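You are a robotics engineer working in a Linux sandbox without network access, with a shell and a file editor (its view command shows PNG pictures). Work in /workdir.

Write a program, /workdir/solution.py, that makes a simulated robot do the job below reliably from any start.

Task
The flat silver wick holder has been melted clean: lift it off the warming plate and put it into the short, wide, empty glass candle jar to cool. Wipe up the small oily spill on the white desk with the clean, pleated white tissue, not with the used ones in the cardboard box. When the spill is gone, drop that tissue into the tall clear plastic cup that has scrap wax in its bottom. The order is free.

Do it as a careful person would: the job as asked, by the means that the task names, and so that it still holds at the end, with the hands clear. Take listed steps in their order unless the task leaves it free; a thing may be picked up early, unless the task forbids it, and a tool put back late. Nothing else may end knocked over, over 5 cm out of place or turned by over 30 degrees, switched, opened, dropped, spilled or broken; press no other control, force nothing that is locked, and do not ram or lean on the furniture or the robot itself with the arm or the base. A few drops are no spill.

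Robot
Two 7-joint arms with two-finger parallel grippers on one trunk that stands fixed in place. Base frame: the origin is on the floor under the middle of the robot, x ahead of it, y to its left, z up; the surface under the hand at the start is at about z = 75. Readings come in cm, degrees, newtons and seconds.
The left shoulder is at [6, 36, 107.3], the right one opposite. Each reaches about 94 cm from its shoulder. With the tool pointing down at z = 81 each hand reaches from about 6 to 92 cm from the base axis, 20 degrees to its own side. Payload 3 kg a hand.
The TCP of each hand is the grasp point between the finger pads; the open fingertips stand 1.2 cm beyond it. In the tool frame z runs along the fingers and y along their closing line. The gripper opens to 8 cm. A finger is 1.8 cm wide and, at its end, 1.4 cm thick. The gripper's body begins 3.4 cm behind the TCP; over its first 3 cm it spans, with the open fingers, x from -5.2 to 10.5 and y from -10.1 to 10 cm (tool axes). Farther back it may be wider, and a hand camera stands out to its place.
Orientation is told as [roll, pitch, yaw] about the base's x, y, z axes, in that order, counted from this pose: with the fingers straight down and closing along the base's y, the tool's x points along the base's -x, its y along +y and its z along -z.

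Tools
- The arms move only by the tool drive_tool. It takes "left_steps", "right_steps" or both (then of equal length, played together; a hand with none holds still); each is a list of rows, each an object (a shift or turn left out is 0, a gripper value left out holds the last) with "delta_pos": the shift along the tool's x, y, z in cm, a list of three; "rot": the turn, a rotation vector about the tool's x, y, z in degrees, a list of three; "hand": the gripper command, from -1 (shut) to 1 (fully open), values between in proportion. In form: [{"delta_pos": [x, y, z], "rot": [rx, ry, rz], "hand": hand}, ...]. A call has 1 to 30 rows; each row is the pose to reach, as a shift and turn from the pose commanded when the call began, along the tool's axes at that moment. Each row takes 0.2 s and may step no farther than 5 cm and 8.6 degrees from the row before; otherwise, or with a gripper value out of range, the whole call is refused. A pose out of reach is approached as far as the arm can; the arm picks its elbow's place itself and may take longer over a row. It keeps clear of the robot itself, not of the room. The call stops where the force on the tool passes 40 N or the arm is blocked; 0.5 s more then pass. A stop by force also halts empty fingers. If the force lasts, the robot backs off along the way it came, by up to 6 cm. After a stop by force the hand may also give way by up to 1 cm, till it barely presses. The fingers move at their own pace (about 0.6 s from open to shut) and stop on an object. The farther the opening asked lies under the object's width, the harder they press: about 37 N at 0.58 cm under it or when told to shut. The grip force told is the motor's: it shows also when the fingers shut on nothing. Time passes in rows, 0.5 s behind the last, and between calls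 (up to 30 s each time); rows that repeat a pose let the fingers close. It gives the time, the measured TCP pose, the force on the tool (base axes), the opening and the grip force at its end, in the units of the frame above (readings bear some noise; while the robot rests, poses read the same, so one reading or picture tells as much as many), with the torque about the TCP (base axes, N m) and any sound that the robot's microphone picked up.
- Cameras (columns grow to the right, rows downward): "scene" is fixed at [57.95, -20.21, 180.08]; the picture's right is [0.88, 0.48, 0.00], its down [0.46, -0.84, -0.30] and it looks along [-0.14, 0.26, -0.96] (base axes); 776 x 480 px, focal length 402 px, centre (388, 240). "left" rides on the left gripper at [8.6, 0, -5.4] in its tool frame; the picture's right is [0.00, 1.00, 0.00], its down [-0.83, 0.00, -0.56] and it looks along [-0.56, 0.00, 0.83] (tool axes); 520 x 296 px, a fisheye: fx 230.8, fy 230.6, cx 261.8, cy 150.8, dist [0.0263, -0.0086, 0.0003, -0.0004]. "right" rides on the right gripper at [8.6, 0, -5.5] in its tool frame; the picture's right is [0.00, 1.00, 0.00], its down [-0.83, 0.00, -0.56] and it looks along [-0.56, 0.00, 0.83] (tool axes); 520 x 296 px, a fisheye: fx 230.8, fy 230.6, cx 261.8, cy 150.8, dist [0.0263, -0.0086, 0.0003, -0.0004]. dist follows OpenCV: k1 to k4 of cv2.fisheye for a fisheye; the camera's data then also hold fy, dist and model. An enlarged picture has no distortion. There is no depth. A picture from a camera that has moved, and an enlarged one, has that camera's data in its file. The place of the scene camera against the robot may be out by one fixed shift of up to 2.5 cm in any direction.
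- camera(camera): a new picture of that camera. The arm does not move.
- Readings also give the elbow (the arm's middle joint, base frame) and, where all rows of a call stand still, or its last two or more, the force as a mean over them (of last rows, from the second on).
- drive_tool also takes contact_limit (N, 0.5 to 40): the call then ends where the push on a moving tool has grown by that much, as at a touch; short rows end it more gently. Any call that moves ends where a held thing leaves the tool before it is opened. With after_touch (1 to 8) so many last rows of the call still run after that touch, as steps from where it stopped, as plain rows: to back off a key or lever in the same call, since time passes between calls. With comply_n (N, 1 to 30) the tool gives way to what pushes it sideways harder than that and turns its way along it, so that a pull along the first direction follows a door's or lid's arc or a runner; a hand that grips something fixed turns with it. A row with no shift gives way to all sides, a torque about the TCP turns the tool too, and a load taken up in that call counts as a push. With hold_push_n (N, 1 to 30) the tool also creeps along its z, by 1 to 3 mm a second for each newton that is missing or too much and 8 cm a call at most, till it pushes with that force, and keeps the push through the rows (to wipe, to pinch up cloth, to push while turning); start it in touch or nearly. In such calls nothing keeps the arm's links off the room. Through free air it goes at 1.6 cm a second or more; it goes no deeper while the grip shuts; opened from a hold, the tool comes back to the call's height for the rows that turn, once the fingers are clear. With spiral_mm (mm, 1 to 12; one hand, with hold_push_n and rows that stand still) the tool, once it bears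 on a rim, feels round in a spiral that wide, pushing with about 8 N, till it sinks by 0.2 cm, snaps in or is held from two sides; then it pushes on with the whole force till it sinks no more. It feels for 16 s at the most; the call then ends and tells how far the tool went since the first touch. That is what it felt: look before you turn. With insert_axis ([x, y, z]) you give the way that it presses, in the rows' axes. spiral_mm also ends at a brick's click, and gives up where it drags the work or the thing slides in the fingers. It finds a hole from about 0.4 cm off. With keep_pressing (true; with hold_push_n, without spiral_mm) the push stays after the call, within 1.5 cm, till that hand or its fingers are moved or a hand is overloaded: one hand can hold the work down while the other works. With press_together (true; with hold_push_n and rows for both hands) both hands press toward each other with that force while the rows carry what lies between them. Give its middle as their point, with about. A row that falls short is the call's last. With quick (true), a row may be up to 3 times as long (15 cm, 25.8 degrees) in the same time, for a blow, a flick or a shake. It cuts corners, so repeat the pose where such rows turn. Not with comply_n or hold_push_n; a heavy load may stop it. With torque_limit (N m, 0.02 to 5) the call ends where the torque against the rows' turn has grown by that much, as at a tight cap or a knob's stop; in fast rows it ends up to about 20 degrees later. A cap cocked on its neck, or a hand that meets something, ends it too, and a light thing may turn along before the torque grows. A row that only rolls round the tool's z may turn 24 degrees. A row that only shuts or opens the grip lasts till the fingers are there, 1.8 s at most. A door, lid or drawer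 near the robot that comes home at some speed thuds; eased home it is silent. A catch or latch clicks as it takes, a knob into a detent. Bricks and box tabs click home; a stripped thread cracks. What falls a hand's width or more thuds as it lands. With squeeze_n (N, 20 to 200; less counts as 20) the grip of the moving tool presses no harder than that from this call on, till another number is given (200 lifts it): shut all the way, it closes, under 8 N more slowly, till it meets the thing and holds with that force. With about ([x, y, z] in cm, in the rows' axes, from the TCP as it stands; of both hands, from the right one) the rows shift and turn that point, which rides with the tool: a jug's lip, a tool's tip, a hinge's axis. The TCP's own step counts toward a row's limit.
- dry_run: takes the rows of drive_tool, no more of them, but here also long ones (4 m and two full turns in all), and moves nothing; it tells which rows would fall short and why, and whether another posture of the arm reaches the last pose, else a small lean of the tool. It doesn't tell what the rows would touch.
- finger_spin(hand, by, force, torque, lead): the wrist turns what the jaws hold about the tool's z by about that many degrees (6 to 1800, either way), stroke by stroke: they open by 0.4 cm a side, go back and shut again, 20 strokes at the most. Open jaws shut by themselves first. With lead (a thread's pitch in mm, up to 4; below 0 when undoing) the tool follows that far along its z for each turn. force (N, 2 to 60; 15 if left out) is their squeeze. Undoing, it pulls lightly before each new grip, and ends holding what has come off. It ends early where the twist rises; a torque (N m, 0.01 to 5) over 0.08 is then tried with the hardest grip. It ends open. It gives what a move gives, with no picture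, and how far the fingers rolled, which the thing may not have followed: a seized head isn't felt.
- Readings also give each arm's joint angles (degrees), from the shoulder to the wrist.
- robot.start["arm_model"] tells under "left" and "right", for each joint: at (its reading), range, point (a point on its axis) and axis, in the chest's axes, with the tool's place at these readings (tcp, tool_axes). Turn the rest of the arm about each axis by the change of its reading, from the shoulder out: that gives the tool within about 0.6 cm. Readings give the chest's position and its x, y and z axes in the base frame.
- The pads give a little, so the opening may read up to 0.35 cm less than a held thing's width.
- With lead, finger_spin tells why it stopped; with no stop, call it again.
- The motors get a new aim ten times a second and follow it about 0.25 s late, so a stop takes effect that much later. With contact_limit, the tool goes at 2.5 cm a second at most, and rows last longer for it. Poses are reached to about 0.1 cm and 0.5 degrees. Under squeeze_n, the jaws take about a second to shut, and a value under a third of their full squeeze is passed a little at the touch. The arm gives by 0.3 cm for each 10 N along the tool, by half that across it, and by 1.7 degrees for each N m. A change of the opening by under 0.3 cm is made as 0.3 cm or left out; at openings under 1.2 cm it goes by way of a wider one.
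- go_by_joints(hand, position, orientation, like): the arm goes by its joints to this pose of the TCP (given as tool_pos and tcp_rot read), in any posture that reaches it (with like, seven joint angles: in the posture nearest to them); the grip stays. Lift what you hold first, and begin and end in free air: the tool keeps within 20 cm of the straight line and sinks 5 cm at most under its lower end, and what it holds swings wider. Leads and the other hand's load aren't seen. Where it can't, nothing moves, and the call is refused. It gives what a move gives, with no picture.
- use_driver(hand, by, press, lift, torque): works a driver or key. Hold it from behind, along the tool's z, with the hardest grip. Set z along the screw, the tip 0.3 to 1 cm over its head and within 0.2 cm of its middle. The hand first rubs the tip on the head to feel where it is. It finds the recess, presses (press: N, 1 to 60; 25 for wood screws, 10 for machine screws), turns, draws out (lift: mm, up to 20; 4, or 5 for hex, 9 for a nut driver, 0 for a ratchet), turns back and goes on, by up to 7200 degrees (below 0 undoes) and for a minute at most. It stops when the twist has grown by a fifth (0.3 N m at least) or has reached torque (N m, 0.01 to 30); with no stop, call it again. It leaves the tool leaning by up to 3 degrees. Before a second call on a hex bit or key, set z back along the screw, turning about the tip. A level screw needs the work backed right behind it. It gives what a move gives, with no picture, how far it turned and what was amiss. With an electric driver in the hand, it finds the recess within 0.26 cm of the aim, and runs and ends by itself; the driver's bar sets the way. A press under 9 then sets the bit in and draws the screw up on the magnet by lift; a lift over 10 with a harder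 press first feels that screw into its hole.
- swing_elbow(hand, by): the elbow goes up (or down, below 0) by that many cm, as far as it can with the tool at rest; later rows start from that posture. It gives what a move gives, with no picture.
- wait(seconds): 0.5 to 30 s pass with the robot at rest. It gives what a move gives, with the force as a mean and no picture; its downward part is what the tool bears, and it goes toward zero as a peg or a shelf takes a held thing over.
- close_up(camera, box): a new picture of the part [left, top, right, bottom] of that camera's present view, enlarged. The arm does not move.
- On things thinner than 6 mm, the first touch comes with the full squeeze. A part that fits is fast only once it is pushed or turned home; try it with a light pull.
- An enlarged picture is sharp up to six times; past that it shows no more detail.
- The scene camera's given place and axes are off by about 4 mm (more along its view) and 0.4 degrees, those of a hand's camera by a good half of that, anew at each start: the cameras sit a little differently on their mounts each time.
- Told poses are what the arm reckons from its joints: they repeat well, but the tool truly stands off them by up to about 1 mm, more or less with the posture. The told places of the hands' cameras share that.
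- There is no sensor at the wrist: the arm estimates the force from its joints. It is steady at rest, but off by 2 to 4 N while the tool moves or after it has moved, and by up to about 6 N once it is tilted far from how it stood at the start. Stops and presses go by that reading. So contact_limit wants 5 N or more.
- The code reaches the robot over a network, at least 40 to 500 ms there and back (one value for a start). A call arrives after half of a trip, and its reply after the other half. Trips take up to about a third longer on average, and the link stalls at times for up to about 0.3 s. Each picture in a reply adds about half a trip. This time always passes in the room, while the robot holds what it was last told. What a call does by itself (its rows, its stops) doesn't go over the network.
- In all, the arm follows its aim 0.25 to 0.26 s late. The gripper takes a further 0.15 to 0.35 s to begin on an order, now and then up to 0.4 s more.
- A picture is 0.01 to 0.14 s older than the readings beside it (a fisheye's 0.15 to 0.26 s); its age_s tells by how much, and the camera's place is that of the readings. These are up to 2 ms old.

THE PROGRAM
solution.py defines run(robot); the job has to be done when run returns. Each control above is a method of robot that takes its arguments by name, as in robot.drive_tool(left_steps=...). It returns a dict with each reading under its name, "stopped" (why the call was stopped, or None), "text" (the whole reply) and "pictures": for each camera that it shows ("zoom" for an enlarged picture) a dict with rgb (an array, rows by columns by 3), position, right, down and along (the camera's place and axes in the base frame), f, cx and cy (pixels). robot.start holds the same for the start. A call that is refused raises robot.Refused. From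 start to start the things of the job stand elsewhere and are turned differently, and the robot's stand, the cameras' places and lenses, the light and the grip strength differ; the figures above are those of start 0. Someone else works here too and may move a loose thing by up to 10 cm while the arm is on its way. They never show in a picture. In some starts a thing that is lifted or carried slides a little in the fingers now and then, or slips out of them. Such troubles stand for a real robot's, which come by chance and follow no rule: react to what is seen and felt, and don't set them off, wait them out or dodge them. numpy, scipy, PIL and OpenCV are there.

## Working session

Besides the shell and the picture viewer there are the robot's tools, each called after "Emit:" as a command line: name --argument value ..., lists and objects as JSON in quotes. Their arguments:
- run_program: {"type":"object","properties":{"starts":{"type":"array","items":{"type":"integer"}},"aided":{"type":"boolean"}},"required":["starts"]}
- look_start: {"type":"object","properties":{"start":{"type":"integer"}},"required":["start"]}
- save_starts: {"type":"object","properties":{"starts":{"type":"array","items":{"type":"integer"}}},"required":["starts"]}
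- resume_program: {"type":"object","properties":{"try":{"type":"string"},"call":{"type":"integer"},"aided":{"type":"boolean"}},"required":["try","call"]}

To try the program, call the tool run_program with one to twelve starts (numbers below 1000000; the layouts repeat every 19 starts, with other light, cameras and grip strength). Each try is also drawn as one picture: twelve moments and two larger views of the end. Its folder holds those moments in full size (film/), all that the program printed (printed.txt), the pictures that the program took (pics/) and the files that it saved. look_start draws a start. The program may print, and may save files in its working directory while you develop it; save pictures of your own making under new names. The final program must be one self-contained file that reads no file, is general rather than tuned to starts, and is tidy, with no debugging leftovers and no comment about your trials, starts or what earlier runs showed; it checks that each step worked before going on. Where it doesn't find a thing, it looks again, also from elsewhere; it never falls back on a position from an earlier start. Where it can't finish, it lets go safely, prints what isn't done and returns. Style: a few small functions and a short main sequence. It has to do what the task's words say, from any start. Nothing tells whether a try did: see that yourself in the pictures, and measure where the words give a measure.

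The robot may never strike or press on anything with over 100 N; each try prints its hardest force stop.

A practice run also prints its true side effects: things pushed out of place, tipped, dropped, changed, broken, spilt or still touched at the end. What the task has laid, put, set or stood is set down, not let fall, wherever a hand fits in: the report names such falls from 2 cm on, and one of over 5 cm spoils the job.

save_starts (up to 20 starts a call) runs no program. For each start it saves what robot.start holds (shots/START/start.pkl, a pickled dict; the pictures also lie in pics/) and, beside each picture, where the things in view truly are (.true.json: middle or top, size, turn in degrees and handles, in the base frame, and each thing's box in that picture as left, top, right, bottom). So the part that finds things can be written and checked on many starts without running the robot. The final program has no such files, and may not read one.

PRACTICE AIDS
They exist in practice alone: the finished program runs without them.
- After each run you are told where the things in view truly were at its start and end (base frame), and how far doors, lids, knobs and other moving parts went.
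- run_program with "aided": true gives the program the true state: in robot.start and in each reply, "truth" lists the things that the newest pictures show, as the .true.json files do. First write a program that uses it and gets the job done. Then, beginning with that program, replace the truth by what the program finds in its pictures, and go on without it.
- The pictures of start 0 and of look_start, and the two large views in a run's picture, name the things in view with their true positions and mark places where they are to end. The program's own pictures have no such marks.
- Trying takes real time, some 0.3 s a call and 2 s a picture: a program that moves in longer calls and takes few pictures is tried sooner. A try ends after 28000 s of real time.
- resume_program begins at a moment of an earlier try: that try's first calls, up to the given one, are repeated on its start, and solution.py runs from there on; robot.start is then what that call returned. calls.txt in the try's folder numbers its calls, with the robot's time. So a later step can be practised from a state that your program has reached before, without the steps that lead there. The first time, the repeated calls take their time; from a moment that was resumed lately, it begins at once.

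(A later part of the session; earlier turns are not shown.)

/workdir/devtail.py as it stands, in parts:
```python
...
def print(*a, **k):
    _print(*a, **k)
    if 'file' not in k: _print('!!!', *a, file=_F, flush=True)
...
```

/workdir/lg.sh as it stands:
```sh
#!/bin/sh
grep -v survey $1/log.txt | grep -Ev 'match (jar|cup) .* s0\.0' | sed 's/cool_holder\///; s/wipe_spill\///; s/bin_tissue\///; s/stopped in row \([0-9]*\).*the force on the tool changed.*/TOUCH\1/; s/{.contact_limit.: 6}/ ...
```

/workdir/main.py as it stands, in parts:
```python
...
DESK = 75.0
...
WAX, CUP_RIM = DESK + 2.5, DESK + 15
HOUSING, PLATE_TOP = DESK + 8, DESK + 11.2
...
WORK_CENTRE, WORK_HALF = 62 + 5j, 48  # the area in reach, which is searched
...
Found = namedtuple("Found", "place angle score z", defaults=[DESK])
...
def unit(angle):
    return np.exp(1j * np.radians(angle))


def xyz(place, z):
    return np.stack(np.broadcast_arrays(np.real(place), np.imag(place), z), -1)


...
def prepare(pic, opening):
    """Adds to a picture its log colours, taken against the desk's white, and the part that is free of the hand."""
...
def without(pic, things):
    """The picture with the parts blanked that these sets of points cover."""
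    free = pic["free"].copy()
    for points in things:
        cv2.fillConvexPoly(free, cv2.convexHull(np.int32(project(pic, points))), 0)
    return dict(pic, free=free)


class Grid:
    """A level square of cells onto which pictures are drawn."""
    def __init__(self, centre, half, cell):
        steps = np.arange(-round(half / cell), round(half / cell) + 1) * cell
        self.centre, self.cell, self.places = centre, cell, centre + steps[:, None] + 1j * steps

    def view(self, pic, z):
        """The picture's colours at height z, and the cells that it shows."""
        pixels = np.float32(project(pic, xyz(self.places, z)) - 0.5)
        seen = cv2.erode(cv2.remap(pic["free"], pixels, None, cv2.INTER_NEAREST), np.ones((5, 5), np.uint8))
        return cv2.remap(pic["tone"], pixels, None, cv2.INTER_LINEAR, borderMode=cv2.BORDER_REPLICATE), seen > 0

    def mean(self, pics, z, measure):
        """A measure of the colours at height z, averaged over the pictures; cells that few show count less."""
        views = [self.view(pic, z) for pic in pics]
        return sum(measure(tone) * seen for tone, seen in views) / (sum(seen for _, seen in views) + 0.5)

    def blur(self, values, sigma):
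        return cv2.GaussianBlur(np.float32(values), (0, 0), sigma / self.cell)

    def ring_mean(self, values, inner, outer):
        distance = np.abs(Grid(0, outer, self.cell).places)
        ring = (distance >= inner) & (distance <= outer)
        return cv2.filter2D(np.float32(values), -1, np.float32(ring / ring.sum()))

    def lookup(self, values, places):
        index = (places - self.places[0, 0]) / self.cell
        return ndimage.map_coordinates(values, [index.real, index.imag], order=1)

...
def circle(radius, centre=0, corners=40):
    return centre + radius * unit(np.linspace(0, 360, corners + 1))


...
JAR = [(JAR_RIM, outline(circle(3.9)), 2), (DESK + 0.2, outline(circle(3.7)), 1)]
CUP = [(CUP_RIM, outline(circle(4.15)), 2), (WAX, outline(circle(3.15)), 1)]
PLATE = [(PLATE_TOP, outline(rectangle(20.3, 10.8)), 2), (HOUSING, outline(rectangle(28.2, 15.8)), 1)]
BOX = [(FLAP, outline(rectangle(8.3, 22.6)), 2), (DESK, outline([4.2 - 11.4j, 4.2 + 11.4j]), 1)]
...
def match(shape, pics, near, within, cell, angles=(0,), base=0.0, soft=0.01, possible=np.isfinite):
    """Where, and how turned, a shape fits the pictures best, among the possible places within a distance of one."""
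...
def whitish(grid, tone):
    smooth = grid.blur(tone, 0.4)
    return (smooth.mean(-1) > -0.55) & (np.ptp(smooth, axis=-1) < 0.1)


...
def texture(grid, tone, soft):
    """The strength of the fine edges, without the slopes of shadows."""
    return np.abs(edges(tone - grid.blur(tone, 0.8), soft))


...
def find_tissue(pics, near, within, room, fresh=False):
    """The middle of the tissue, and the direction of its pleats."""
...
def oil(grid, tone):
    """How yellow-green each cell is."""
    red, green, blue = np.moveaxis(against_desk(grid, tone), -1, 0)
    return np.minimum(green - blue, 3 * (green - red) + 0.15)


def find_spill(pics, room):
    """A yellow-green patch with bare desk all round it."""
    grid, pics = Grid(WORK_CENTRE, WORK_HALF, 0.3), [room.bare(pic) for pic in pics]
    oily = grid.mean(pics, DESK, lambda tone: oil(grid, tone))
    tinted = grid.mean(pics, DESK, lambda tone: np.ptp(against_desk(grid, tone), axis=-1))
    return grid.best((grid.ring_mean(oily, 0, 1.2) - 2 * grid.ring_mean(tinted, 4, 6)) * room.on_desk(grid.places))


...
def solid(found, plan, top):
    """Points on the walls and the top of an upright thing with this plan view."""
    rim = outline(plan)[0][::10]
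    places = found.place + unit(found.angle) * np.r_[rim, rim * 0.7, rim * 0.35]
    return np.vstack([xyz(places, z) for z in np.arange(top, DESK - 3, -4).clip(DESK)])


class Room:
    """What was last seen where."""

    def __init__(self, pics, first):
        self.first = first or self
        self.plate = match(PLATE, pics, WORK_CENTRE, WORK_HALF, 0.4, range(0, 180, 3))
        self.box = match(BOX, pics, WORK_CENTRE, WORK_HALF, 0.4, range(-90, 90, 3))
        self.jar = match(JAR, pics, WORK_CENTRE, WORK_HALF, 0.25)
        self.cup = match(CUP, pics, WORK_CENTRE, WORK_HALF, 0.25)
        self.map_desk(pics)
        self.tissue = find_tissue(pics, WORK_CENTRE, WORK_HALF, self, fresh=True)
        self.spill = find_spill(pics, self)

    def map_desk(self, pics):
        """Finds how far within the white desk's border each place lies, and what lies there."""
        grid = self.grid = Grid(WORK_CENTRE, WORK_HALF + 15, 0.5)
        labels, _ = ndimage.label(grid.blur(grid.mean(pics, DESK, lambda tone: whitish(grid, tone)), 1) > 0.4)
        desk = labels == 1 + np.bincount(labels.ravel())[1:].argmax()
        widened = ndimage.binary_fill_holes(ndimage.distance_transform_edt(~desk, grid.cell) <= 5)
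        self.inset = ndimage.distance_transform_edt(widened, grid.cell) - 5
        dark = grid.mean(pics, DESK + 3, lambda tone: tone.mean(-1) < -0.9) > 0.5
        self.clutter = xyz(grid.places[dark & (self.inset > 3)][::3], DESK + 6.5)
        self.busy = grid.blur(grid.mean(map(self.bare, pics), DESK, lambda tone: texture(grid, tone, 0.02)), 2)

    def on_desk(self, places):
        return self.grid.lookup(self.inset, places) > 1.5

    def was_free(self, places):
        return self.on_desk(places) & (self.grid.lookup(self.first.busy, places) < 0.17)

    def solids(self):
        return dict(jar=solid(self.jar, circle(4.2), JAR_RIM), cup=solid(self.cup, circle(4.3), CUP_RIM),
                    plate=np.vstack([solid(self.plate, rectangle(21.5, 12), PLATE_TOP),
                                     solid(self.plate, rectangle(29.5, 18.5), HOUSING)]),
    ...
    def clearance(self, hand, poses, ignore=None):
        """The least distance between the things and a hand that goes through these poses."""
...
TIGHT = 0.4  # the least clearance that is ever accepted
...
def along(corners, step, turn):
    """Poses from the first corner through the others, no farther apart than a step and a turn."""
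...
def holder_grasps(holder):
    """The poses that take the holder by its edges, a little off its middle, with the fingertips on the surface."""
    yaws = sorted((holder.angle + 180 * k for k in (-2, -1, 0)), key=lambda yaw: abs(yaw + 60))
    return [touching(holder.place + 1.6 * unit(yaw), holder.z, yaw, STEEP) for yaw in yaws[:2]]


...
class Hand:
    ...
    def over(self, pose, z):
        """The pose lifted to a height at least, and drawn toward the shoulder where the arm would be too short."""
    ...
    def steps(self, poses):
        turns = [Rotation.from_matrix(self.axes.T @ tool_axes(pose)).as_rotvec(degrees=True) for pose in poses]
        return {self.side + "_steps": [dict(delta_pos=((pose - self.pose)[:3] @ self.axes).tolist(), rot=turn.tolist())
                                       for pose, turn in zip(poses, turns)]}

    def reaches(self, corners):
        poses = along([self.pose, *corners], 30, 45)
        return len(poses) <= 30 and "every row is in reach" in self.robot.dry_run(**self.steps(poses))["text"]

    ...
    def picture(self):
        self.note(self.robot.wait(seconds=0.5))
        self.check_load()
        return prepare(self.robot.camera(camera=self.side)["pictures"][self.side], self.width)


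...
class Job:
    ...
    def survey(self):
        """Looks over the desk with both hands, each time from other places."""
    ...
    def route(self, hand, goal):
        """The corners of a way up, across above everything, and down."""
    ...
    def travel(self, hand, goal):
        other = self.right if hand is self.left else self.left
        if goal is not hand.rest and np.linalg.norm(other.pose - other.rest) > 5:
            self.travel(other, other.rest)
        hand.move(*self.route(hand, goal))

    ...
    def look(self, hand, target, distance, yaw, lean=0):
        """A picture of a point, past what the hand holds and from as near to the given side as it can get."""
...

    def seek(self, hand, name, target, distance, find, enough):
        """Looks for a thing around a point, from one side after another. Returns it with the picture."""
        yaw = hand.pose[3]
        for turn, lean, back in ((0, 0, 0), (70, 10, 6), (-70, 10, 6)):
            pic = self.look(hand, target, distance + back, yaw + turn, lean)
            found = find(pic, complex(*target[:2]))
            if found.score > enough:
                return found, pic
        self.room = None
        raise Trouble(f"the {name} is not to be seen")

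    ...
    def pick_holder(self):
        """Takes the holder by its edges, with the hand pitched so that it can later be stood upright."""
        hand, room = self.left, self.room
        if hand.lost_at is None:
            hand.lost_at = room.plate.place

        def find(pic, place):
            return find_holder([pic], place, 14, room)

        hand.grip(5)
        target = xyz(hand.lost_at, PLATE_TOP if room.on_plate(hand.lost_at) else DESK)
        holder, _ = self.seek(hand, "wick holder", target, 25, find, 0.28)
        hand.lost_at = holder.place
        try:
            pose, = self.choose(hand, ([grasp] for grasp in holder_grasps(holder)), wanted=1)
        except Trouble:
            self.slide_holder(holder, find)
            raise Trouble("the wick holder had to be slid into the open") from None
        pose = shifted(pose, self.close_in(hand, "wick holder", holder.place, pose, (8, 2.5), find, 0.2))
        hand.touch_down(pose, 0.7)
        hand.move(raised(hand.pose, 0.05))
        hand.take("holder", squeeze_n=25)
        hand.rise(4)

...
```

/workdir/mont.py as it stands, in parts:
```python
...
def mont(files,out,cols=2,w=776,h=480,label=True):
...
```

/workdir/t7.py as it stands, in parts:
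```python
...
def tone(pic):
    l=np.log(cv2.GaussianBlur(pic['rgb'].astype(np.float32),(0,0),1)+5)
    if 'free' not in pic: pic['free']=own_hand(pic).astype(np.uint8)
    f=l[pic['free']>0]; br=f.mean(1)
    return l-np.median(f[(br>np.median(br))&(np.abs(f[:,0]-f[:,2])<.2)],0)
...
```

```bash
cd /workdir && cat > t36.py <<'E'
import pickle,numpy as np,cv2,os
from multiprocessing import Pool
from main import *
cv2.setNumThreads(1)
S=pickle.load(open('surv2.pkl','rb'))
def tr(T,n): return complex(*T[n]['centre'][:2])
def maps(pics):
    grid = Grid(WORK_CENTRE, WORK_HALF + 15, 0.5)
    white=grid.blur(grid.mean(pics, DESK, lambda tone: whitish(grid, tone)), 1)
    labels, _ = ndimage.label(white > 0.4)
    desk = labels == 1 + np.bincount(labels.ravel())[1:].argmax()
    widened = ndimage.binary_fill_holes(ndimage.distance_transform_edt(~desk, grid.cell) <= 5)
    inset = ndimage.distance_transform_edt(widened, grid.cell) - 5
    dark = grid.mean(pics, DESK + 3, lambda tone: tone.mean(-1) < -0.9) > 0.5
    return grid,inset,dark,white
def one(i):
    name,P,T,pos=S[i]; pics=[prepare(*p) for p in P]; grid,inset,dark,white=maps(pics)
    t=np.array([tr(T,n) for n in ('warming plate','front box flap','empty candle jar','plastic cup')])
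    dk=grid.ring_mean(dark,0,12)
    im=np.dstack([np.uint8(np.clip(inset*20,0,255)),np.uint8(dark*255),np.uint8(np.clip(dk*600,0,255))])
    for p in t:
        k=(p-grid.places[0,0])/.5; cv2.circle(im,(int(k.imag),int(k.real)),3,(255,255,255),-1)
    return np.r_[grid.lookup(inset,t),grid.lookup(dk,t[1:2])],im
if __name__=='__main__':
    with Pool(2) as p: R=p.map(one,range(len(S)))
    A=np.array([r[0] for r in R]); print(A.min(0).round(2),A.max(0).round(2))
    from mont import mont
    idx=list(np.argsort(A[:,3])[:4])+list(np.argsort(A[:,4])[:3])+[0,5,9]
    mont([R[i][1] for i in idx],'viz/m.png',5,300,300)
E
time python3 t36.py
```

```text
[22.58  1.93  5.1   3.97  0.26] [28.65  4.4  20.31 17.11  0.41]
real	0m4.341s
user	0m6.945s
sys	0m0.735s
```

View /workdir/viz/m.png

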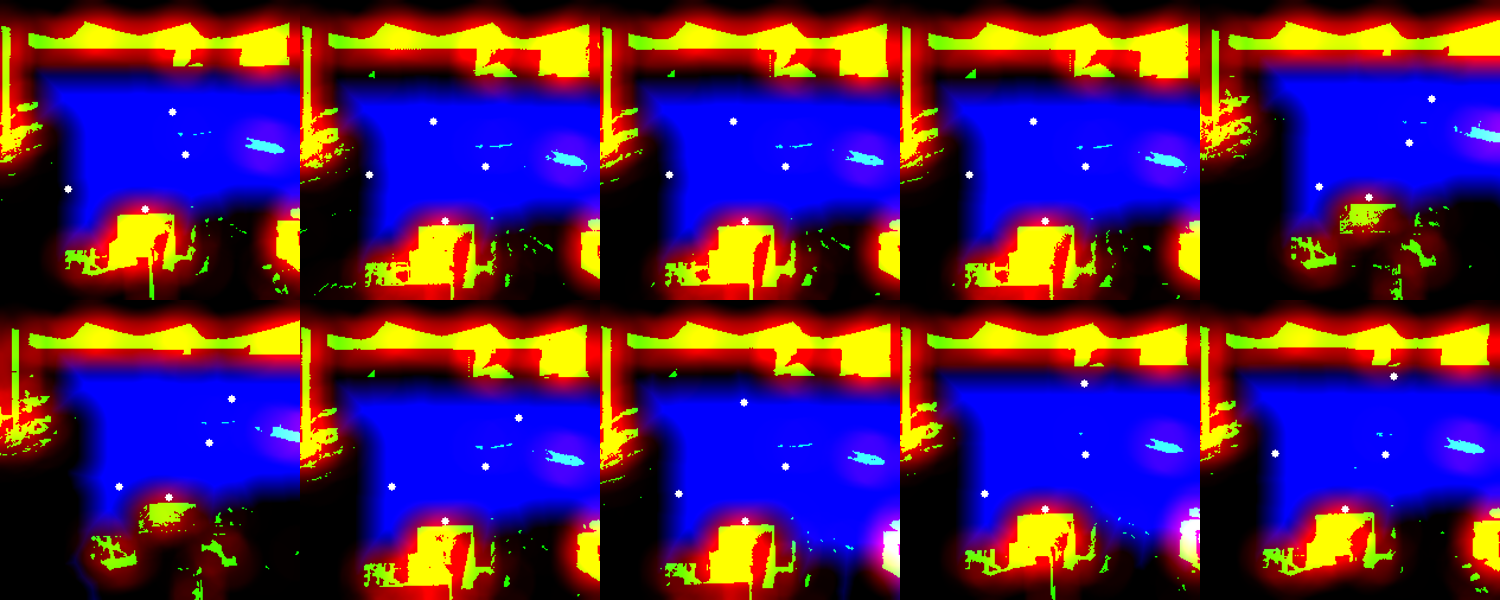

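```bash
cd /workdir && cp main.py main_v4.py && python3 - <<'E'
s=open('main.py').read()
def rep(a,b):
    global s
    assert s.count(a)==1,(s.count(a),a)
    s=s.replace(a,b)
a=s.index("    def __init__(self, pics, first):"); b=s.index("    def was_free")
s=s[:a]+'''    def __init__(self, pics, first):
        self.first, self.grid = first or self, Grid(WORK_CENTRE, WORK_HALF + 15, 0.5)
        self.map_desk(pics)
        self.plate = match(PLATE, pics, WORK_CENTRE, WORK_HALF, 0.4, range(0, 180, 3), possible=self.on_desk)
        self.box = match(BOX, pics, WORK_CENTRE, WORK_HALF, 0.4, range(-60, 60, 3), possible=self.by_dark_wall)
        self.jar = match(JAR, pics, WORK_CENTRE, WORK_HALF, 0.25, possible=self.on_desk)
        self.cup = match(CUP, pics, WORK_CENTRE, WORK_HALF, 0.25, possible=self.on_desk)
        self.tissue = find_tissue(pics, WORK_CENTRE, WORK_HALF, self, fresh=True)
        self.spill = find_spill(pics, self)
        edged = self.grid.mean(map(self.bare, pics), DESK, lambda tone: texture(self.grid, tone, 0.02))
        self.busy = self.grid.blur(edged, 2)

    def map_desk(self, pics):
        """Finds how far within the white desk's border each place lies, and where dark things stand."""
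        grid = self.grid
        labels, _ = ndimage.label(grid.blur(grid.mean(pics, DESK, lambda tone: whitish(grid, tone)), 1) > 0.4)
        desk = labels == 1 + np.bincount(labels.ravel())[1:].argmax()
        widened = ndimage.binary_fill_holes(ndimage.distance_transform_edt(~desk, grid.cell) <= 5)
        self.inset = ndimage.distance_transform_edt(widened, grid.cell) - 5
        dark = grid.mean(pics, DESK + 3, lambda tone: tone.mean(-1) < -0.9) > 0.5
        self.clutter = xyz(grid.places[dark & (self.inset > 3)][::3], DESK + 6.5)
        self.dim_share = grid.ring_mean(grid.mean(pics, DESK, lambda tone: tone.mean(-1) < -0.7) > 0.5, 0, 12)

    def on_desk(self, places):
        return self.grid.lookup(self.inset, places) > 1.5

    def by_dark_wall(self, places):
        return (self.grid.lookup(self.inset, places) > -1) & (self.grid.lookup(self.dim_share, places) > 0.15)

'''+s[b:]
open('main.py','w').write(s)
E
cat > t37.py <<'E'
import pickle,numpy as np,cv2,os
from multiprocessing import Pool
from main import *
cv2.setNumThreads(1)
S=pickle.load(open('surv2.pkl','rb'))
def tr(T,n): return complex(*T[n]['centre'][:2])
def one(i):
    name,P,T,pos=S[i]; pics=[prepare(*p) for p in P]; o=[]; room=Room(pics,None)
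    for k,shape,n,cell,ang,ok in (('plate',PLATE,'warming plate',.4,range(0,180,3),room.on_desk),('box',BOX,'front box flap',.4,range(-60,60,3),room.by_dark_wall),('jar',JAR,'empty candle jar',.25,(0,),room.on_desk),('cup',CUP,'plastic cup',.25,(0,),room.on_desk)):
        t=tr(T,n); a=getattr(room,k)
        b=match(shape,pics,WORK_CENTRE,WORK_HALF,cell,ang,possible=lambda p:ok(p)&(np.abs(p-t)>6))
        o.append((a.score,b.score,b.place-tr(T,'warming plate'),b.angle,abs(a.place-t)))
    return name,o,room.grid.lookup(room.dim_share,np.array([tr(T,'front box flap')]))[0]
if __name__=='__main__':
    with Pool(2) as p: R=p.map(one,range(len(S)))
    print(len(R),'dim',min(r[2] for r in R),max(r[2] for r in R))
    for k,n in enumerate(('plate','box','jar','cup')):
        a=np.array([r[1][k][:2] for r in R]); print(n,'true',a[:,0].min().round(2),a[:,0].max().round(2),'false',a[:,1].min().round(2),a[:,1].max().round(2),'err',max(r[1][k][4] for r in R).round(1))
        for name,o,_ in sorted(R,key=lambda r:r[1][k][0]-r[1][k][1])[:4]: print('   ',name,f'{o[k][0]:.2f} {o[k][1]:.2f} at plate+{o[k][2]:.0f} a{o[k][3]}')
E
time python3 t37.py
```

```text
37 dim 0.25989962 0.3124596
plate true 0.51 0.65 false 0.29 0.37 err 1.1
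    024_start41 0.55 0.36 at plate+1-6j a99
    022_start7 0.52 0.32 at plate+-26-52j a0
    029_start2022 0.51 0.30 at plate+-0+6j a96
    015_start43 0.55 0.32 at plate+-25-52j a0
box true 0.57 0.71 false 0.34 0.49 err 1.4
    028_start5 0.67 0.49 at plate+23-23j a3
    029_start2022 0.64 0.44 at plate+24-23j a3
    029_start2015 0.65 0.45 at plate+23-23j a3
    025_start0 0.58 0.37 at plate+22-11j a0
jar true 0.39 0.65 false 0.24 0.35 err 0.8
    021_start1019 0.40 0.33 at plate+28-46j a0
    025_start8 0.42 0.33 at plate+2-47j a0
    029_start2022 0.39 0.29 at plate+2-48j a0
    021_start11 0.40 0.29 at plate+20-49j a0
cup true 0.4 0.64 false 0.21 0.31 err 1.2
    027_start4 0.40 0.24 at plate+-27+6j a0
    022_start7 0.47 0.25 at plate+18+19j a0
    029_start2021 0.50 0.24 at plate+18+20j a0
    025_start0 0.57 0.31 at plate+-17-59j a0
real	2m53.333s
user	5m2.419s
sys	0m16.964s
```

```bash
cd /workdir && python3 - <<'E'
s=open('main.py').read()
def rep(a,b):
    global s
    assert s.count(a)==1,(s.count(a),a)
    s=s.replace(a,b)
rep('''        self.jar = match(JAR, pics, WORK_CENTRE, WORK_HALF, 0.25, possible=self.on_desk)
        self.cup = match(CUP, pics, WORK_CENTRE, WORK_HALF, 0.25, possible=self.on_desk)
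''','''        self.cup = match(CUP, pics, WORK_CENTRE, WORK_HALF, 0.25, possible=self.on_desk)
        cupless = [without(pic, [solid(self.cup, circle(4.3), CUP_RIM)]) for pic in pics]
        self.jar = match(JAR, cupless, WORK_CENTRE, WORK_HALF, 0.25, possible=self.on_desk)
''')
open('main.py','w').write(s)
E
cat > t38.py <<'E'
import pickle,numpy as np,cv2,os
from multiprocessing import Pool
from main import *
cv2.setNumThreads(1)
S=pickle.load(open('surv2.pkl','rb'))
def tr(T,n): return complex(*T[n]['centre'][:2])
def one(i):
    name,P,T,pos=S[i]; pics=[prepare(*p) for p in P]; o=[]; room=Room(pics,None); pl=tr(T,'warming plate')
    t=tr(T,'empty candle jar'); a=room.jar
    b=match(JAR,[without(pic, [solid(room.cup, circle(4.3), CUP_RIM)]) for pic in pics],WORK_CENTRE,WORK_HALF,.25,possible=lambda p:room.on_desk(p)&(np.abs(p-t)>6))
    o.append((a.score,b.score,b.place-pl,0,abs(a.place-t)))
    on=room.on_desk
    t=tr(T,'tissue'); room.on_desk=lambda p:on(p)&(np.abs(p-t)>9); a=room.tissue; b=find_tissue(pics,WORK_CENTRE,WORK_HALF,room,True)
    o.append((a.score,b.score,b.place-pl,0,abs(a.place-t)))
    t=pl-21.8-38j; room.on_desk=lambda p:on(p)&(np.abs(p-t)>6); a=room.spill; b=find_spill(pics,room)
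    o.append((a.score,b.score,b.place-pl,0,abs(a.place-t)))
    return name,o
if __name__=='__main__':
    with Pool(2) as p: R=p.map(one,[i for i in range(len(S)) if S[i][0][:3] not in ('027','028')])
    for k,n in enumerate(('jar','tissue','spill')):
        a=np.array([r[1][k][:2] for r in R]); print(n,'true',a[:,0].min().round(2),a[:,0].max().round(2),'false',a[:,1].min().round(2),a[:,1].max().round(2),'err',max(r[1][k][4] for r in R).round(1))
        for name,o in sorted(R,key=lambda r:-r[1][k][1]/r[1][k][0])[:4]: print('   ',name,f'{o[k][0]:.2f} {o[k][1]:.2f} at plate+{o[k][2]:.0f}')
E
time python3 t38.py
```

```text
jar true 0.39 0.65 false 0.2 0.3 err 0.8
    029_start2020 0.40 0.30 at plate+-2+33j
    025_start6 0.41 0.30 at plate+-2+32j
    021_start1019 0.40 0.28 at plate+-2+33j
    021_start1013 0.45 0.27 at plate+-2+32j
tissue true 0.39 0.59 false 0.15 0.26 err 1.0
    016_start14 0.50 0.26 at plate+12-16j
    029_start2018 0.53 0.26 at plate+13-16j
    021_start12 0.54 0.26 at plate+11-17j
    012_start38 0.50 0.24 at plate+12-16j
spill true 0.12 0.15 false 0.0 0.05 err 1.9
    015_start43 0.15 0.05 at plate+42+32j
    029_start2017 0.15 0.02 at plate+41+32j
    024_start41 0.15 0.02 at plate+23+8j
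    029_start2015 0.15 0.02 at plate+23+8j
real	2m22.362s
user	3m50.216s
sys	0m17.796s
```

```bash
cd /workdir && sed -n 24,110p runs/030_start2027/calls.txt | awk '{printf "%s:%s:%s ", $1,$2,substr($4,1,3)}'; echo; ls runs/030_start2027/pics | grep png | tr '\n' ' '; W=190 ./lg.sh runs/031_start2027 | sed -n 7,32p; cat runs/030_start2027/pics/$(ls runs/030_start2027/pics | grep json | sed -n 5p)
```

```text
24:22.8:cam 25:28.9:dry 26:31.5:dri 27:33.9:dri 28:35.1:wai 29:35.2:cam 30:37.0:dri 31:37.1:dry 32:37.3:dry 33:37.4:dry 34:39.7:dri 35:40.8:wai 36:40.9:cam 37:45.8:dry 38:45.9:dry 39:46.5:dry 40:46.7:dry 41:46.8:dry 42:46.9:dry 43:48.8:dri 44:49.9:wai 45:50.0:cam 46:56.3:dri 47:60.0:dri 48:62.7:dri 49:65.4:dri 50:66.9:dri 51:67.0:dry 52:67.2:dry 53:67.3:dry 54:69.6:dri 55:70.7:wai 56:70.8:cam 57:72.4:dri 58:72.6:dry 59:74.8:dri 60:76.0:wai 61:76.1:cam 62:81.1:dry 63:81.3:dry 64:81.8:dry 65:82.0:dry 66:82.1:dry 67:82.3:dry 68:84.3:dri 69:85.5:wai 70:85.6:cam 71:92.0:dri 72:95.6:dri 73:98.3:dri 74:100.8:dri 75:102.2:dri 76:102.3:dry 77:102.5:dry 78:102.6:dry 79:105.0:dri 80:106.2:wai 81:106.3:cam 82:107.7:dri 83:107.9:dry 84:110.5:dri 85:111.6:wai 86:111.7:cam 87:116.6:dry 88:119.6:dri 89:120.9:wai 90:121.0:cam 91:128.5:dri 92:129.7:wai 93:129.8:cam 94:135.1:dri 95:139.7:dri 96:140.5:dri 97:142.5:dri 98:144.2:dri 99:144.3:dry 100:148.7:dri 101:149.8:wai 102:149.9:cam 103:153.1:dri 104:154.3:wai 105:154.4:cam 106:157.4:dri 107:159.6:dri 108:161.3:wai 109:162.8:dri 110:165.1:dri 
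000_left.png 000_right.png 000_scene.png 003_left.png 007_right.png 010_left.png 014_right.png 017_left.png 021_right.png 024_left.png 028_right.png 035_left.png 043_left.png 053_left.png 067_left.png 073_left.png 083_left.png 097_left.png 103_left.png 108_left.png 112_left.png 123_left.png 126_left.png 137_left.png 144_right.png 149_right.png 154_right.png 157_right.png 179_right.png 192_right.png 196_right.png 201_right.png 207_right.png 213_right.png 219_right.png 225_right.png 232_right.png 238_right.png 244_right.png 250_right.png 256_right.png 262_right.png 269_right.png 26 31s achieve/holder_in_jar/seek/look/travel/travel right 9 [44.91, -47.88, 115.01] [0 0 0] w 8.01 0.1 F [ 0 0 -1] q 134 -3 72 -13 
27 33s achieve/holder_in_jar/seek/look/travel left 9 [45.92, 1.4, 96.62] [ 0 34 -15] w 8.01 0.1 F [-1 -1 0] q 101 9 87 19 
29 picture 8 achieve/holder_in_jar/seek/look
 match jar (42.2,2.7) a0 s0.57 err 0.2
 match jar (42.1,2.6) a0 s0.57 err 0.1
30 36s achieve/place_holder/pick_holder left 1 [46.01, 1.36, 96.51] [ 0 34 -15] w 5.01 0.0 F [ 0 -1 0] q 101 9 87 19 
31 achieve/place_holder/pick_holder/seek/look/choose dry: left : row 3, 4 (row 3: the arm is stretched; short by 3.0 cm and 0.0 degrees; another posture of the arm rea
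32 achieve/place_holder/pick_holder/seek/look/choose dry: left : row 3 (row 3: the arm is stretched; short by 0.7 cm and 0.0 degrees; another posture of the arm reache
33 achieve/place_holder/pick_holder/seek/look/choose dry: left : row 3 (row 3: the arm is stretched; short by 1.0 cm and 0.0 degrees; another posture of the arm reache
35 39s achieve/place_holder/pick_holder/seek/look/travel left 9 [69.77, 16.77, 102.01] [ 0 34 -75] w 5.01 0.0 F [-3 -1 -1] q 69 -27 95 -46 
37 picture 9 achieve/place_holder/pick_holder/seek/look
 match jar (42.5,2.6) a0 s0.33 err 0.4
 find_holder holder (69.3,15.1) a153 s0.32 z86.2 err 0.1
38 achieve/place_holder/pick_holder/choose dry: left : row 3, 4 (row 3: the arm is stretched; short by 5.6 cm and 0.0 degrees; another posture of the arm rea
40 50s achieve/place_holder/pick_holder/close_in/travel left 20 [67.83, 15.79, 95.63] [ 0 38 153] w 5.01 0.0 F [ 0 -1 0] q 124 -51 -1 -150 
42 picture 10 achieve/place_holder/pick_holder/close_in
 find_holder holder (69.5,15.3) a153 s0.42 z86.2 err 0.2
 match cup (79.8,-21.8) a0 s0.12 err 3.3
43 58s achieve/place_holder/pick_holder/close_in left 11 CL [68.08, 16.08, 90.22] [ 0 38 153] w 5.01 0.0 F [ 0 0 -2] q 121 -57 -9 -141 
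45 picture 11 achieve/place_holder/pick_holder/close_in
 find_holder holder (69.6,15.3) a156 s0.43 z86.2 err 0.3
46 65s achieve/place_holder/pick_holder left 4 CL [68.05, 16.04, 88.72] [ 0 38 153] w 5.01 0.1 F [ 0 -1 -1] q 120 -56 -12 -140 
47 67s achieve/place_holder/pick_holder left 15 CL [68.06, 16.01, 87.71] [ 0 38 153] w 5.01 0.0 F [-1 0 1] q 120 -55 -14 -140 TOUCH10
48 68s achieve/place_holder/pick_holder left 1 [68.07, 16.03, 87.71] [ 0 38 153] w 5.01 0.1 F [ 0 -1 0] q 120 -55 -14 -140 
49 70s achieve/place_holder/pick_holder left 1 {'squeeze_n': 25} [68.07, 16.03, 87.71] [ 0 38 153] w 1.68 22.2 F [0 0 0] q 120 -55 -14 -140 
 moved waxy wick holder [69.5, 15.3, 86.6] -> [69.5, 15.3, 90.6] 153.0 0
{"position": [31.65, -19.96, 118.0], "right": [-0.0029, 1.0, 0.0036], "down": [0.9691, 0.0019, 0.2467], "along": [0.2467, 0.0042, -0.9691], "f": 230.8, "cx": 261.8, "cy": 150.8, "fy": 230.6, "dist": [0.0263, -0.0086, 0.0003, -0.0004], "model": "fisheye", "age_s": 0.221}
```

View /workdir/runs/030_start2027/film.png

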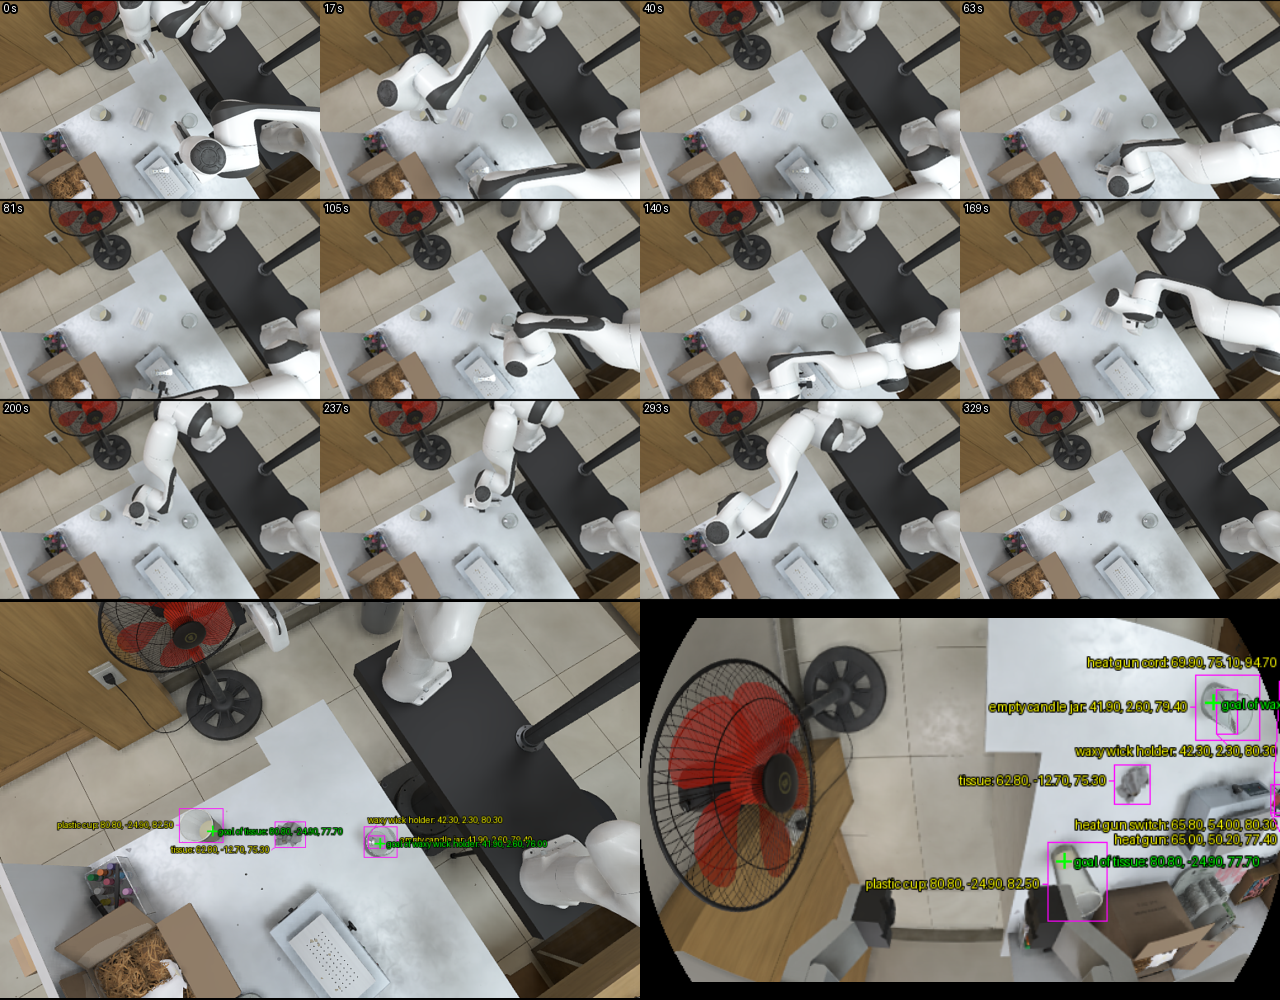

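```bash
cd /workdir && cat > e_dry.py <<'E'

def run(robot):
    job = Job(robot); hand = job.left
    job.room = type('R', (), dict(clearance=lambda *a: 10))()
    print(hand.pose.round(1), robot.start['left_joint angles'])
    for angle in (147, 150, 153, 156, 159, 165):
        pose = holder_grasps(Found(69.3 + 15.1j, angle, 0, PLATE_TOP))[1]
        for extra in ([], [hand.over(pose, 105)]):
            poses = along([hand.pose, *job.route(hand, pose), *extra], 30, 45)
            print(angle, len(poses), robot.dry_run(**hand.steps(poses))['text'][:200].replace('\n', ' ').replace('left hand would fall short', '').replace('(1 is at the shoulder)', ''))
E
cat main.py e_dry.py > solution.py
```

```text
(no output)
```

Emit:
resume_program --try "030_start2027" --call 35

```text
start 2027: the program ran to its end; ended at 43 s after 12 calls; force stops 0; side effects: none; picture: runs/032_start2027/film.png
truly, at the start (base frame, cm): waxy wick holder middle [69.4, 15.1, 86.6], turned 155.0 degrees; empty candle jar middle [42.1, 2.5, 79.4], turned 55.0 degrees; tissue middle [63.9, -12.7, 75.5], its own corners [[56.7, -11.7, 75.0], [62.5, -19.8, 75.2], [71.1, -13.8, 75.4], [65.1, -5.5, 75.0]], 85% lying open; plastic cup middle [80.8, -24.9, 82.5], turned -16.0 degrees; warming plate dial middle [60.2, 17.5, 79.5], turned to 0.0 degrees (shut 0.0, open 210.0); warming plate switch middle [71.8, 5.5, 80.6], turned to -0.0 degrees (shut 0.0, open 24.0); warming plate middle [69.1, 20.1, 80.6], turned -82.0 degrees; front box flap middle [92.1, 3.1, 97.4], turned to 181.1 degrees (shut 0.0, open 200.0)
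truly, at the end (base frame, cm): waxy wick holder middle [69.4, 15.1, 86.6], turned 155.0 degrees; empty candle jar middle [42.1, 2.5, 79.4], turned 55.0 degrees; tissue middle [63.9, -12.7, 75.5], its own corners [[56.7, -11.7, 75.0], [62.5, -19.8, 75.2], [71.1, -13.8, 75.4], [65.1, -5.5, 75.0]], 85% lying open; plastic cup middle [80.8, -24.9, 82.5], turned -16.0 degrees; warming plate middle [69.1, 20.1, 80.6], turned -82.0 degrees; warming plate dial middle [60.2, 17.5, 79.5], turned to 0.0 degrees (shut 0.0, open 210.0); warming plate switch middle [71.8, 5.5, 80.6], turned to -0.0 degrees (shut 0.0, open 24.0); front box flap middle [92.1, 3.1, 97.4], turned to 181.1 degrees (shut 0.0, open 200.0); left box flap middle [104.4, 19.0, 98.8], turned to 158.1 degrees (shut 0.0, open 200.0); used tissue middle [97.8, 2.9, 95.9], its own corners [[95.9, 3.3, 98.5], [96.5, 1.3, 97.9], [101.2, -0.5, 94.3], [97.9, 7.4, 95.4]], 90% lying open; pressed bale of shredded paper middle [100.7, 8.8, 90.4], turned -88.0 degrees; gold spoon middle [102.3, 34.3, 92.6], turned -27.0 degrees; flower plaque middle [102.5, 30.9, 85.9], turned -89.0 degrees; flower plaque middle [102.3, 31.1, 85.4], turned -88.0 degrees; melting pot middle [103.2, 32.3, 91.5], turned -74.0 degrees; flower plaque middle [102.6, 31.0, 84.9], turned -91.0 degrees
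truly, parts that move: warming plate dial turns from 0 (shut) to 210 (open) degrees: 0 at the start, 0 to 0 on the way, 0 at the end; warming plate switch turns from 0 (shut) to 24 (open) degrees: -0 at the start, -0 to -0 on the way, -0 at the end; front box flap turns from 0 (shut) to 200 (open) degrees: 181.1 at the start, 181.1 to 181.1 on the way, 181.1 at the end; heat gun switch turns from 0 (shut) to 24 (open) degrees: -0 at the start, -0 to -0 on the way, -0 at the end; left box flap turns from 0 (shut) to 200 (open) degrees: 158.1 at the start, 158.1 to 158.1 on the way, 158.1 at the end; right box flap turns from 0 (shut) to 200 (open) degrees: 136.1 at the start, 136.1 to 136.1 on the way, 136.1 at the end
[ 71.7  23.4 101.8  44.7  34.1] [7.1, 40.8, -6.4, 66.4, 28.3, 97.5, 43.8]
147 11 : row 7, 8, 9 (row 7: joint 7 at its end ; short by 0.2 cm and 62.0 degrees; another posture of the arm reaches the last pose)
147 12 : row 7, 8, 9 (row 7: joint 7 at its end ; short by 0.2 cm and 62.0 degrees; another posture of the arm reaches the last pose)
150 11 : row 8, 9, 10 (row 8: joint 7 at its end ; short by 0.1 cm and 38.0 degrees; another posture of the arm reaches the last pose)
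150 12 : row 8, 9, 10 (row 8: joint 7 at its end ; short by 0.1 cm and 38.0 degrees; another posture of the arm reaches the last pose)
153 10 : row 7, 8, 9 (row 7: joint 7 at its end ; short by 0.2 cm and 47.0 degrees; another posture of the arm reaches the last pose)
153 11 : row 7, 8, 9 (row 7: joint 7 at its end ; short by 0.2 cm and 47.0 degrees; another posture of the arm reaches the last pose)
156 10 : row 7, 8, 9 (row 7: joint 7 at its end ; short by 0.3 cm and 49.0 degrees; another posture of the arm reaches the last pose)
156 11 : row 7, 8, 9, 11 (row 7: joint 7 at its end ; short by 0.3 cm and 49.0 degrees; another posture of the arm reaches the last pose)
159 10 : row 7, 8, 9 (row 7: joint 7 at its end ; short by 0.2 cm and 52.0 degrees; another posture of the arm reaches the last pose)
159 11 : row 7, 8, 9, 11 (row 7: joint 7 at its end ; short by 0.2 cm and 52.0 degrees; another posture of the arm reaches the last pose)
165 10 : row 7, 8, 9 (row 7: joint 7 at its end ; short by 0.2 cm and 56.0 degrees; another posture of the arm reaches the last pose)
165 11 : row 7, 8, 9, 11 (row 7: joint 7 at its end ; short by 0.2 cm and 56.0 degrees; another posture of the arm reaches the last pose)
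```

```bash
cd /workdir && cat > e_dry.py <<'E'

def run(robot):
    job = Job(robot); hand = job.left
    job.survey()
    room = job.room
    for liked in (-15, -75, -105, -135):
        job.travel(hand, hand.rest)
        job.look(hand, xyz(room.plate.place, PLATE_TOP), 25, liked)
        print('look', liked, hand.pose.round())
        for off in (-7 - 2.5j, -7 + 2.5j, 0, 7 - 2.5j, 7 + 2.5j):
            place = room.plate.place + off * unit(room.plate.angle); o = ''
            for angle in range(0, 180, 10):
                c = '.'
                for k, pose in enumerate(holder_grasps(Found(place, angle, 0, PLATE_TOP))):
                    if room.clearance(hand, along([hand.over(pose, pose[2] + 15), pose], 3, 10)) <= TIGHT:
                        c = 'c'
                    elif hand.reaches([*job.route(hand, pose), hand.over(pose, 105)]):
                        c = str(k); break
                o += c
            print(np.round(place), o)
E
cat main.py e_dry.py > solution.py
```

```text
(no output)
```

Emit:
run_program --starts '[2027]' --aided true

```text
start 2027: the program ran to its end; ended at 124 s after 420 calls; force stops 0; side effects: none; picture: runs/033_start2027/film.png
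truly, at the start (base frame, cm): waxy wick holder middle [69.4, 15.1, 86.6], turned 155.0 degrees; empty candle jar middle [42.1, 2.5, 79.4], turned 55.0 degrees; tissue middle [63.9, -12.7, 75.5], its own corners [[56.7, -11.7, 75.0], [62.5, -19.8, 75.2], [71.1, -13.8, 75.4], [65.1, -5.5, 75.0]], 85% lying open; plastic cup middle [80.8, -24.9, 82.5], turned -16.0 degrees; warming plate dial middle [60.2, 17.5, 79.5], turned to 0.0 degrees (shut 0.0, open 210.0); warming plate switch middle [71.8, 5.5, 80.6], turned to -0.0 degrees (shut 0.0, open 24.0); warming plate middle [69.1, 20.1, 80.6], turned -82.0 degrees; front box flap middle [92.1, 3.1, 97.4], turned to 181.1 degrees (shut 0.0, open 200.0)
truly, at the end (base frame, cm): waxy wick holder middle [69.4, 15.1, 86.6], turned 155.0 degrees; empty candle jar middle [42.1, 2.5, 79.4], turned 55.0 degrees; tissue middle [63.9, -12.7, 75.5], its own corners [[56.7, -11.7, 75.0], [62.5, -19.8, 75.2], [71.1, -13.8, 75.4], [65.1, -5.5, 75.0]], 85% lying open; plastic cup middle [80.8, -24.9, 82.5], turned -16.0 degrees; warming plate middle [69.1, 20.1, 80.6], turned -82.0 degrees; warming plate dial middle [60.2, 17.5, 79.5], turned to 0.0 degrees (shut 0.0, open 210.0); warming plate switch middle [71.8, 5.5, 80.6], turned to -0.0 degrees (shut 0.0, open 24.0); front box flap middle [92.1, 3.1, 97.4], turned to 181.1 degrees (shut 0.0, open 200.0); used tissue middle [97.8, 2.9, 95.9], its own corners [[95.9, 3.3, 98.5], [96.5, 1.3, 97.9], [101.2, -0.5, 94.3], [97.9, 7.4, 95.4]], 90% lying open; tare key middle [91.8, 22.9, 76.8], slid to -0.0 (shut 0.0, open 0.2); pressed bale of shredded paper middle [100.7, 8.8, 90.4], turned -88.0 degrees; left box flap middle [104.4, 19.0, 98.8], turned to 158.1 degrees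 (shut 0.0, open 200.0); heat gun middle [65.0, 50.2, 77.4], turned -103.0 degrees; used tissue middle [105.3, 7.9, 95.1], its own corners [[100.4, 9.9, 95.0], [99.8, 3.0, 93.8], [113.0, 5.7, 95.0], [110.1, 14.8, 95.2]], 100% lying open; gold spoon middle [102.3, 34.3, 92.6], turned -27.0 degrees; flower plaque middle [102.5, 30.9, 85.9], turned -89.0 degrees
truly, parts that move: warming plate dial turns from 0 (shut) to 210 (open) degrees: 0 at the start, 0 to 0 on the way, 0 at the end; warming plate switch turns from 0 (shut) to 24 (open) degrees: -0 at the start, -0 to -0 on the way, -0 at the end; front box flap turns from 0 (shut) to 200 (open) degrees: 181.1 at the start, 181.1 to 181.1 on the way, 181.1 at the end; heat gun switch turns from 0 (shut) to 24 (open) degrees: -0 at the start, -0 to -0 on the way, -0 at the end; right box flap turns from 0 (shut) to 200 (open) degrees: 136.1 at the start, 136.1 to 136.1 on the way, 136.1 at the end; left box flap turns from 0 (shut) to 200 (open) degrees: 158.1 at the start, 158.1 to 158.1 on the way, 158.1 at the end; tare key slides from 0 (shut) to 2 (open) mm: -0 at the start, -0 to -0 on the way, -0 at the end
look -15 [ 70.  17. 102. -75.  34.]
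(72+14j) 111000000000111111
(67+13j) 000000000000000111
(69+21j) 000000000000000000
(70+28j) 000000000000000000
(65+27j) 000000000000000000
look -75 [ 70.  17. 102. -75.  34.]
(72+14j) 111000000000111111
(67+13j) 000000000000000111
(69+21j) 000000000000000000
(70+28j) 000000000000000000
(65+27j) 000000000000000000
look -105 [  68.   17.  102. -105.   34.]
(72+14j) 111000000000111111
(67+13j) 000000000000000111
(69+21j) 000000000000000000
(70+28j) 000000000000000000
(65+27j) 000000000000000000
look -135 [  66.   18.  102. -135.   34.]
(72+14j) 111000000000111111
(67+13j) 000000000000000111
(69+21j) 000000000000000000
(70+28j) 000000000000000000
(65+27j) 000000000000000000
```

```bash
cd /workdir && python3 - <<'E'
s=open('main.py').read()
def rep(a,b):
    global s
    assert s.count(a)==1,(s.count(a),a)
    s=s.replace(a,b)
rep('''    def seek(self, hand, name, target, distance, find, enough):
        """Looks for a thing around a point, from one side after another. Returns it with the picture."""
        yaw = hand.pose[3]
''','''    def seek(self, hand, name, target, distance, find, enough, yaw=None):
        """Looks for a thing around a point, from one side after another. Returns it with the picture."""
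        yaw = hand.pose[3] if yaw is None else yaw
''')
rep('''target, 25, find, 0.28)''','''target, 25, find, 0.28, yaw=np.mean(hand.yaws))''')
open('main.py','w').write(s)
E
python3 - <<'E'
import re,glob,collections,numpy as np
D=collections.defaultdict(list)
for f in sorted(glob.glob('/workdir/runs/0[23]*/log.txt')):
    ch=None; lines=open(f).read().split('\n')
    for i,l in enumerate(lines):
        m=re.match(r'\d+ picture \d+ (\S+)',l)
        if m: ch=m[1]; continue
        m=re.match(r'\s+(find_holder|find_tissue|match) (\w+) \S+ a\S+ s([\d.]+) z\S+ err ([\d.]+)',l)
        if not m or not ch or 'survey' in ch: continue
        kind='seek' if 'seek' in ch else 'close'
        if m[1]=='match':
            want={'jar':('holder_in_jar','place_holder/close_in'),'cup':('tissue_in_cup','drop_tissue/close_in')}[m[2]]
            if not any(w in ch for w in want): kind='other'
        D[m[2],kind,float(m[4])<2].append((float(m[3]),f[14:-8]))
for k in sorted(D):
    v=sorted(D[k]); a=np.array([x[0] for x in v]); print(k,len(a),np.percentile(a,[0,5,50,95,100]).round(2), v[:2] if k[2] else v[-2:])
E
```

```text
('cup', 'close', False) 1 [0.15 0.15 0.15 0.15 0.15] [(0.15, '021_start12')]
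('cup', 'close', True) 191 [0.14 0.15 0.35 0.46 0.52] [(0.14, '027_start4'), (0.14, '029_start2018')]
('cup', 'other', False) 556 [0.   0.   0.02 0.16 0.33] [(0.24, '021_start1026'), (0.33, '024_start3')]
('cup', 'other', True) 214 [0.07 0.1  0.17 0.47 0.5 ] [(0.07, '021_start1030'), (0.07, '025_start1')]
('cup', 'seek', True) 184 [0.32 0.41 0.54 0.6  0.62] [(0.32, '027_start4'), (0.33, '027_start4')]
('holder', 'close', False) 2 [0.16 0.16 0.16 0.17 0.17] [(0.16, '029_start2016'), (0.17, '022_start40')]
('holder', 'close', True) 123 [0.28 0.36 0.45 0.49 0.54] [(0.28, '024_start41'), (0.33, '024_start3')]
('holder', 'seek', False) 13 [0.06 0.11 0.15 0.21 0.21] [(0.21, '022_start16'), (0.21, '022_start16')]
('holder', 'seek', True) 124 [0.26 0.34 0.44 0.51 0.55] [(0.26, '024_start41'), (0.26, '025_start4')]
('jar', 'close', True) 112 [0.21 0.24 0.31 0.38 0.42] [(0.21, '024_start9'), (0.22, '029_start2019')]
('jar', 'other', False) 430 [0.   0.   0.02 0.16 0.41] [(0.41, '031_start2027'), (0.41, '031_start2027')]
('jar', 'other', True) 309 [0.04 0.08 0.34 0.5  0.54] [(0.04, '021_start1008'), (0.04, '021_start1026')]
('jar', 'seek', True) 326 [0.44 0.48 0.54 0.57 0.59] [(0.44, '021_start1008'), (0.44, '029_start2023')]
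('tissue', 'close', False) 8 [0.35 0.36 0.43 0.47 0.48] [(0.46, '029_start2015'), (0.48, '021_start1003')]
('tissue', 'close', True) 80 [0.23 0.28 0.4  0.48 0.49] [(0.23, '022_start16'), (0.23, '022_start40')]
('tissue', 'seek', False) 5 [0.01 0.01 0.15 0.2  0.21] [(0.18, '025_start4'), (0.21, '025_start4')]
('tissue', 'seek', True) 48 [0.22 0.22 0.4  0.44 0.45] [(0.22, '022_start3'), (0.22, '022_start3')]
```

```bash
cd /workdir && cp main.py solution.py && python3 -m py_compile solution.py && awk 'length>120{print FILENAME": "FNR": "length}' main.py
cat > chk.py <<'E'
"""oil maps (before, last two looks) and the last scene view round the spill, from a run's own folder"""
import glob,json,sys,cv2,numpy as np
from multiprocessing import Pool
from main import *
cv2.setNumThreads(1)
def load(f,w):
    p={k:np.array(v) if isinstance(v,list) else v for k,v in json.load(open(f[:-4]+'.json')).items()}
    p['rgb']=cv2.imread(f)[...,::-1]; return prepare(p,w)
def one(d):
    F=[f for f in sorted(glob.glob(d+'/pics/*.png')) if '/000_' not in f]
    room=Room([load(f,8) for f in F[:8]],None); g=Grid(room.spill.place,7,.1); col=[]
    P=[load(f,.2) for f in F[8:] if 'right' in f]
    P=[p for p in P if abs(complex(*p['position'][:2])-g.centre)<9 and 100<p['position'][2]<110]
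    for p in [P[0]]+P[-2:]:
        t,s=g.view(p,DESK); a=g.blur(oil(g,t),.15); a=a-np.median(a[s])
        im=cv2.applyColorMap(np.uint8(np.clip(a/.06*200+55,0,255)*s),cv2.COLORMAP_INFERNO); col.append(im)
        cv2.putText(im,f"{a[(np.abs(g.places-g.centre)<5)&s].max():.3f}",(3,135),0,.45,(255,255,255),1)
    col.append(np.uint8(np.clip(np.exp(t[...,::-1])*200,0,255)))
    cv2.putText(col[0],d.split('start')[1],(3,12),0,.45,(255,255,255),1); return np.vstack(col)
if __name__=='__main__':
    D=sum((sorted(glob.glob('runs/'+p)) for p in sys.argv[1].split(',')),[])
    with Pool(2) as p: cv2.imwrite('viz/m.png',np.hstack(p.map(one,D)))
E
python3 chk.py '030*'
```

```text
(no output)
```

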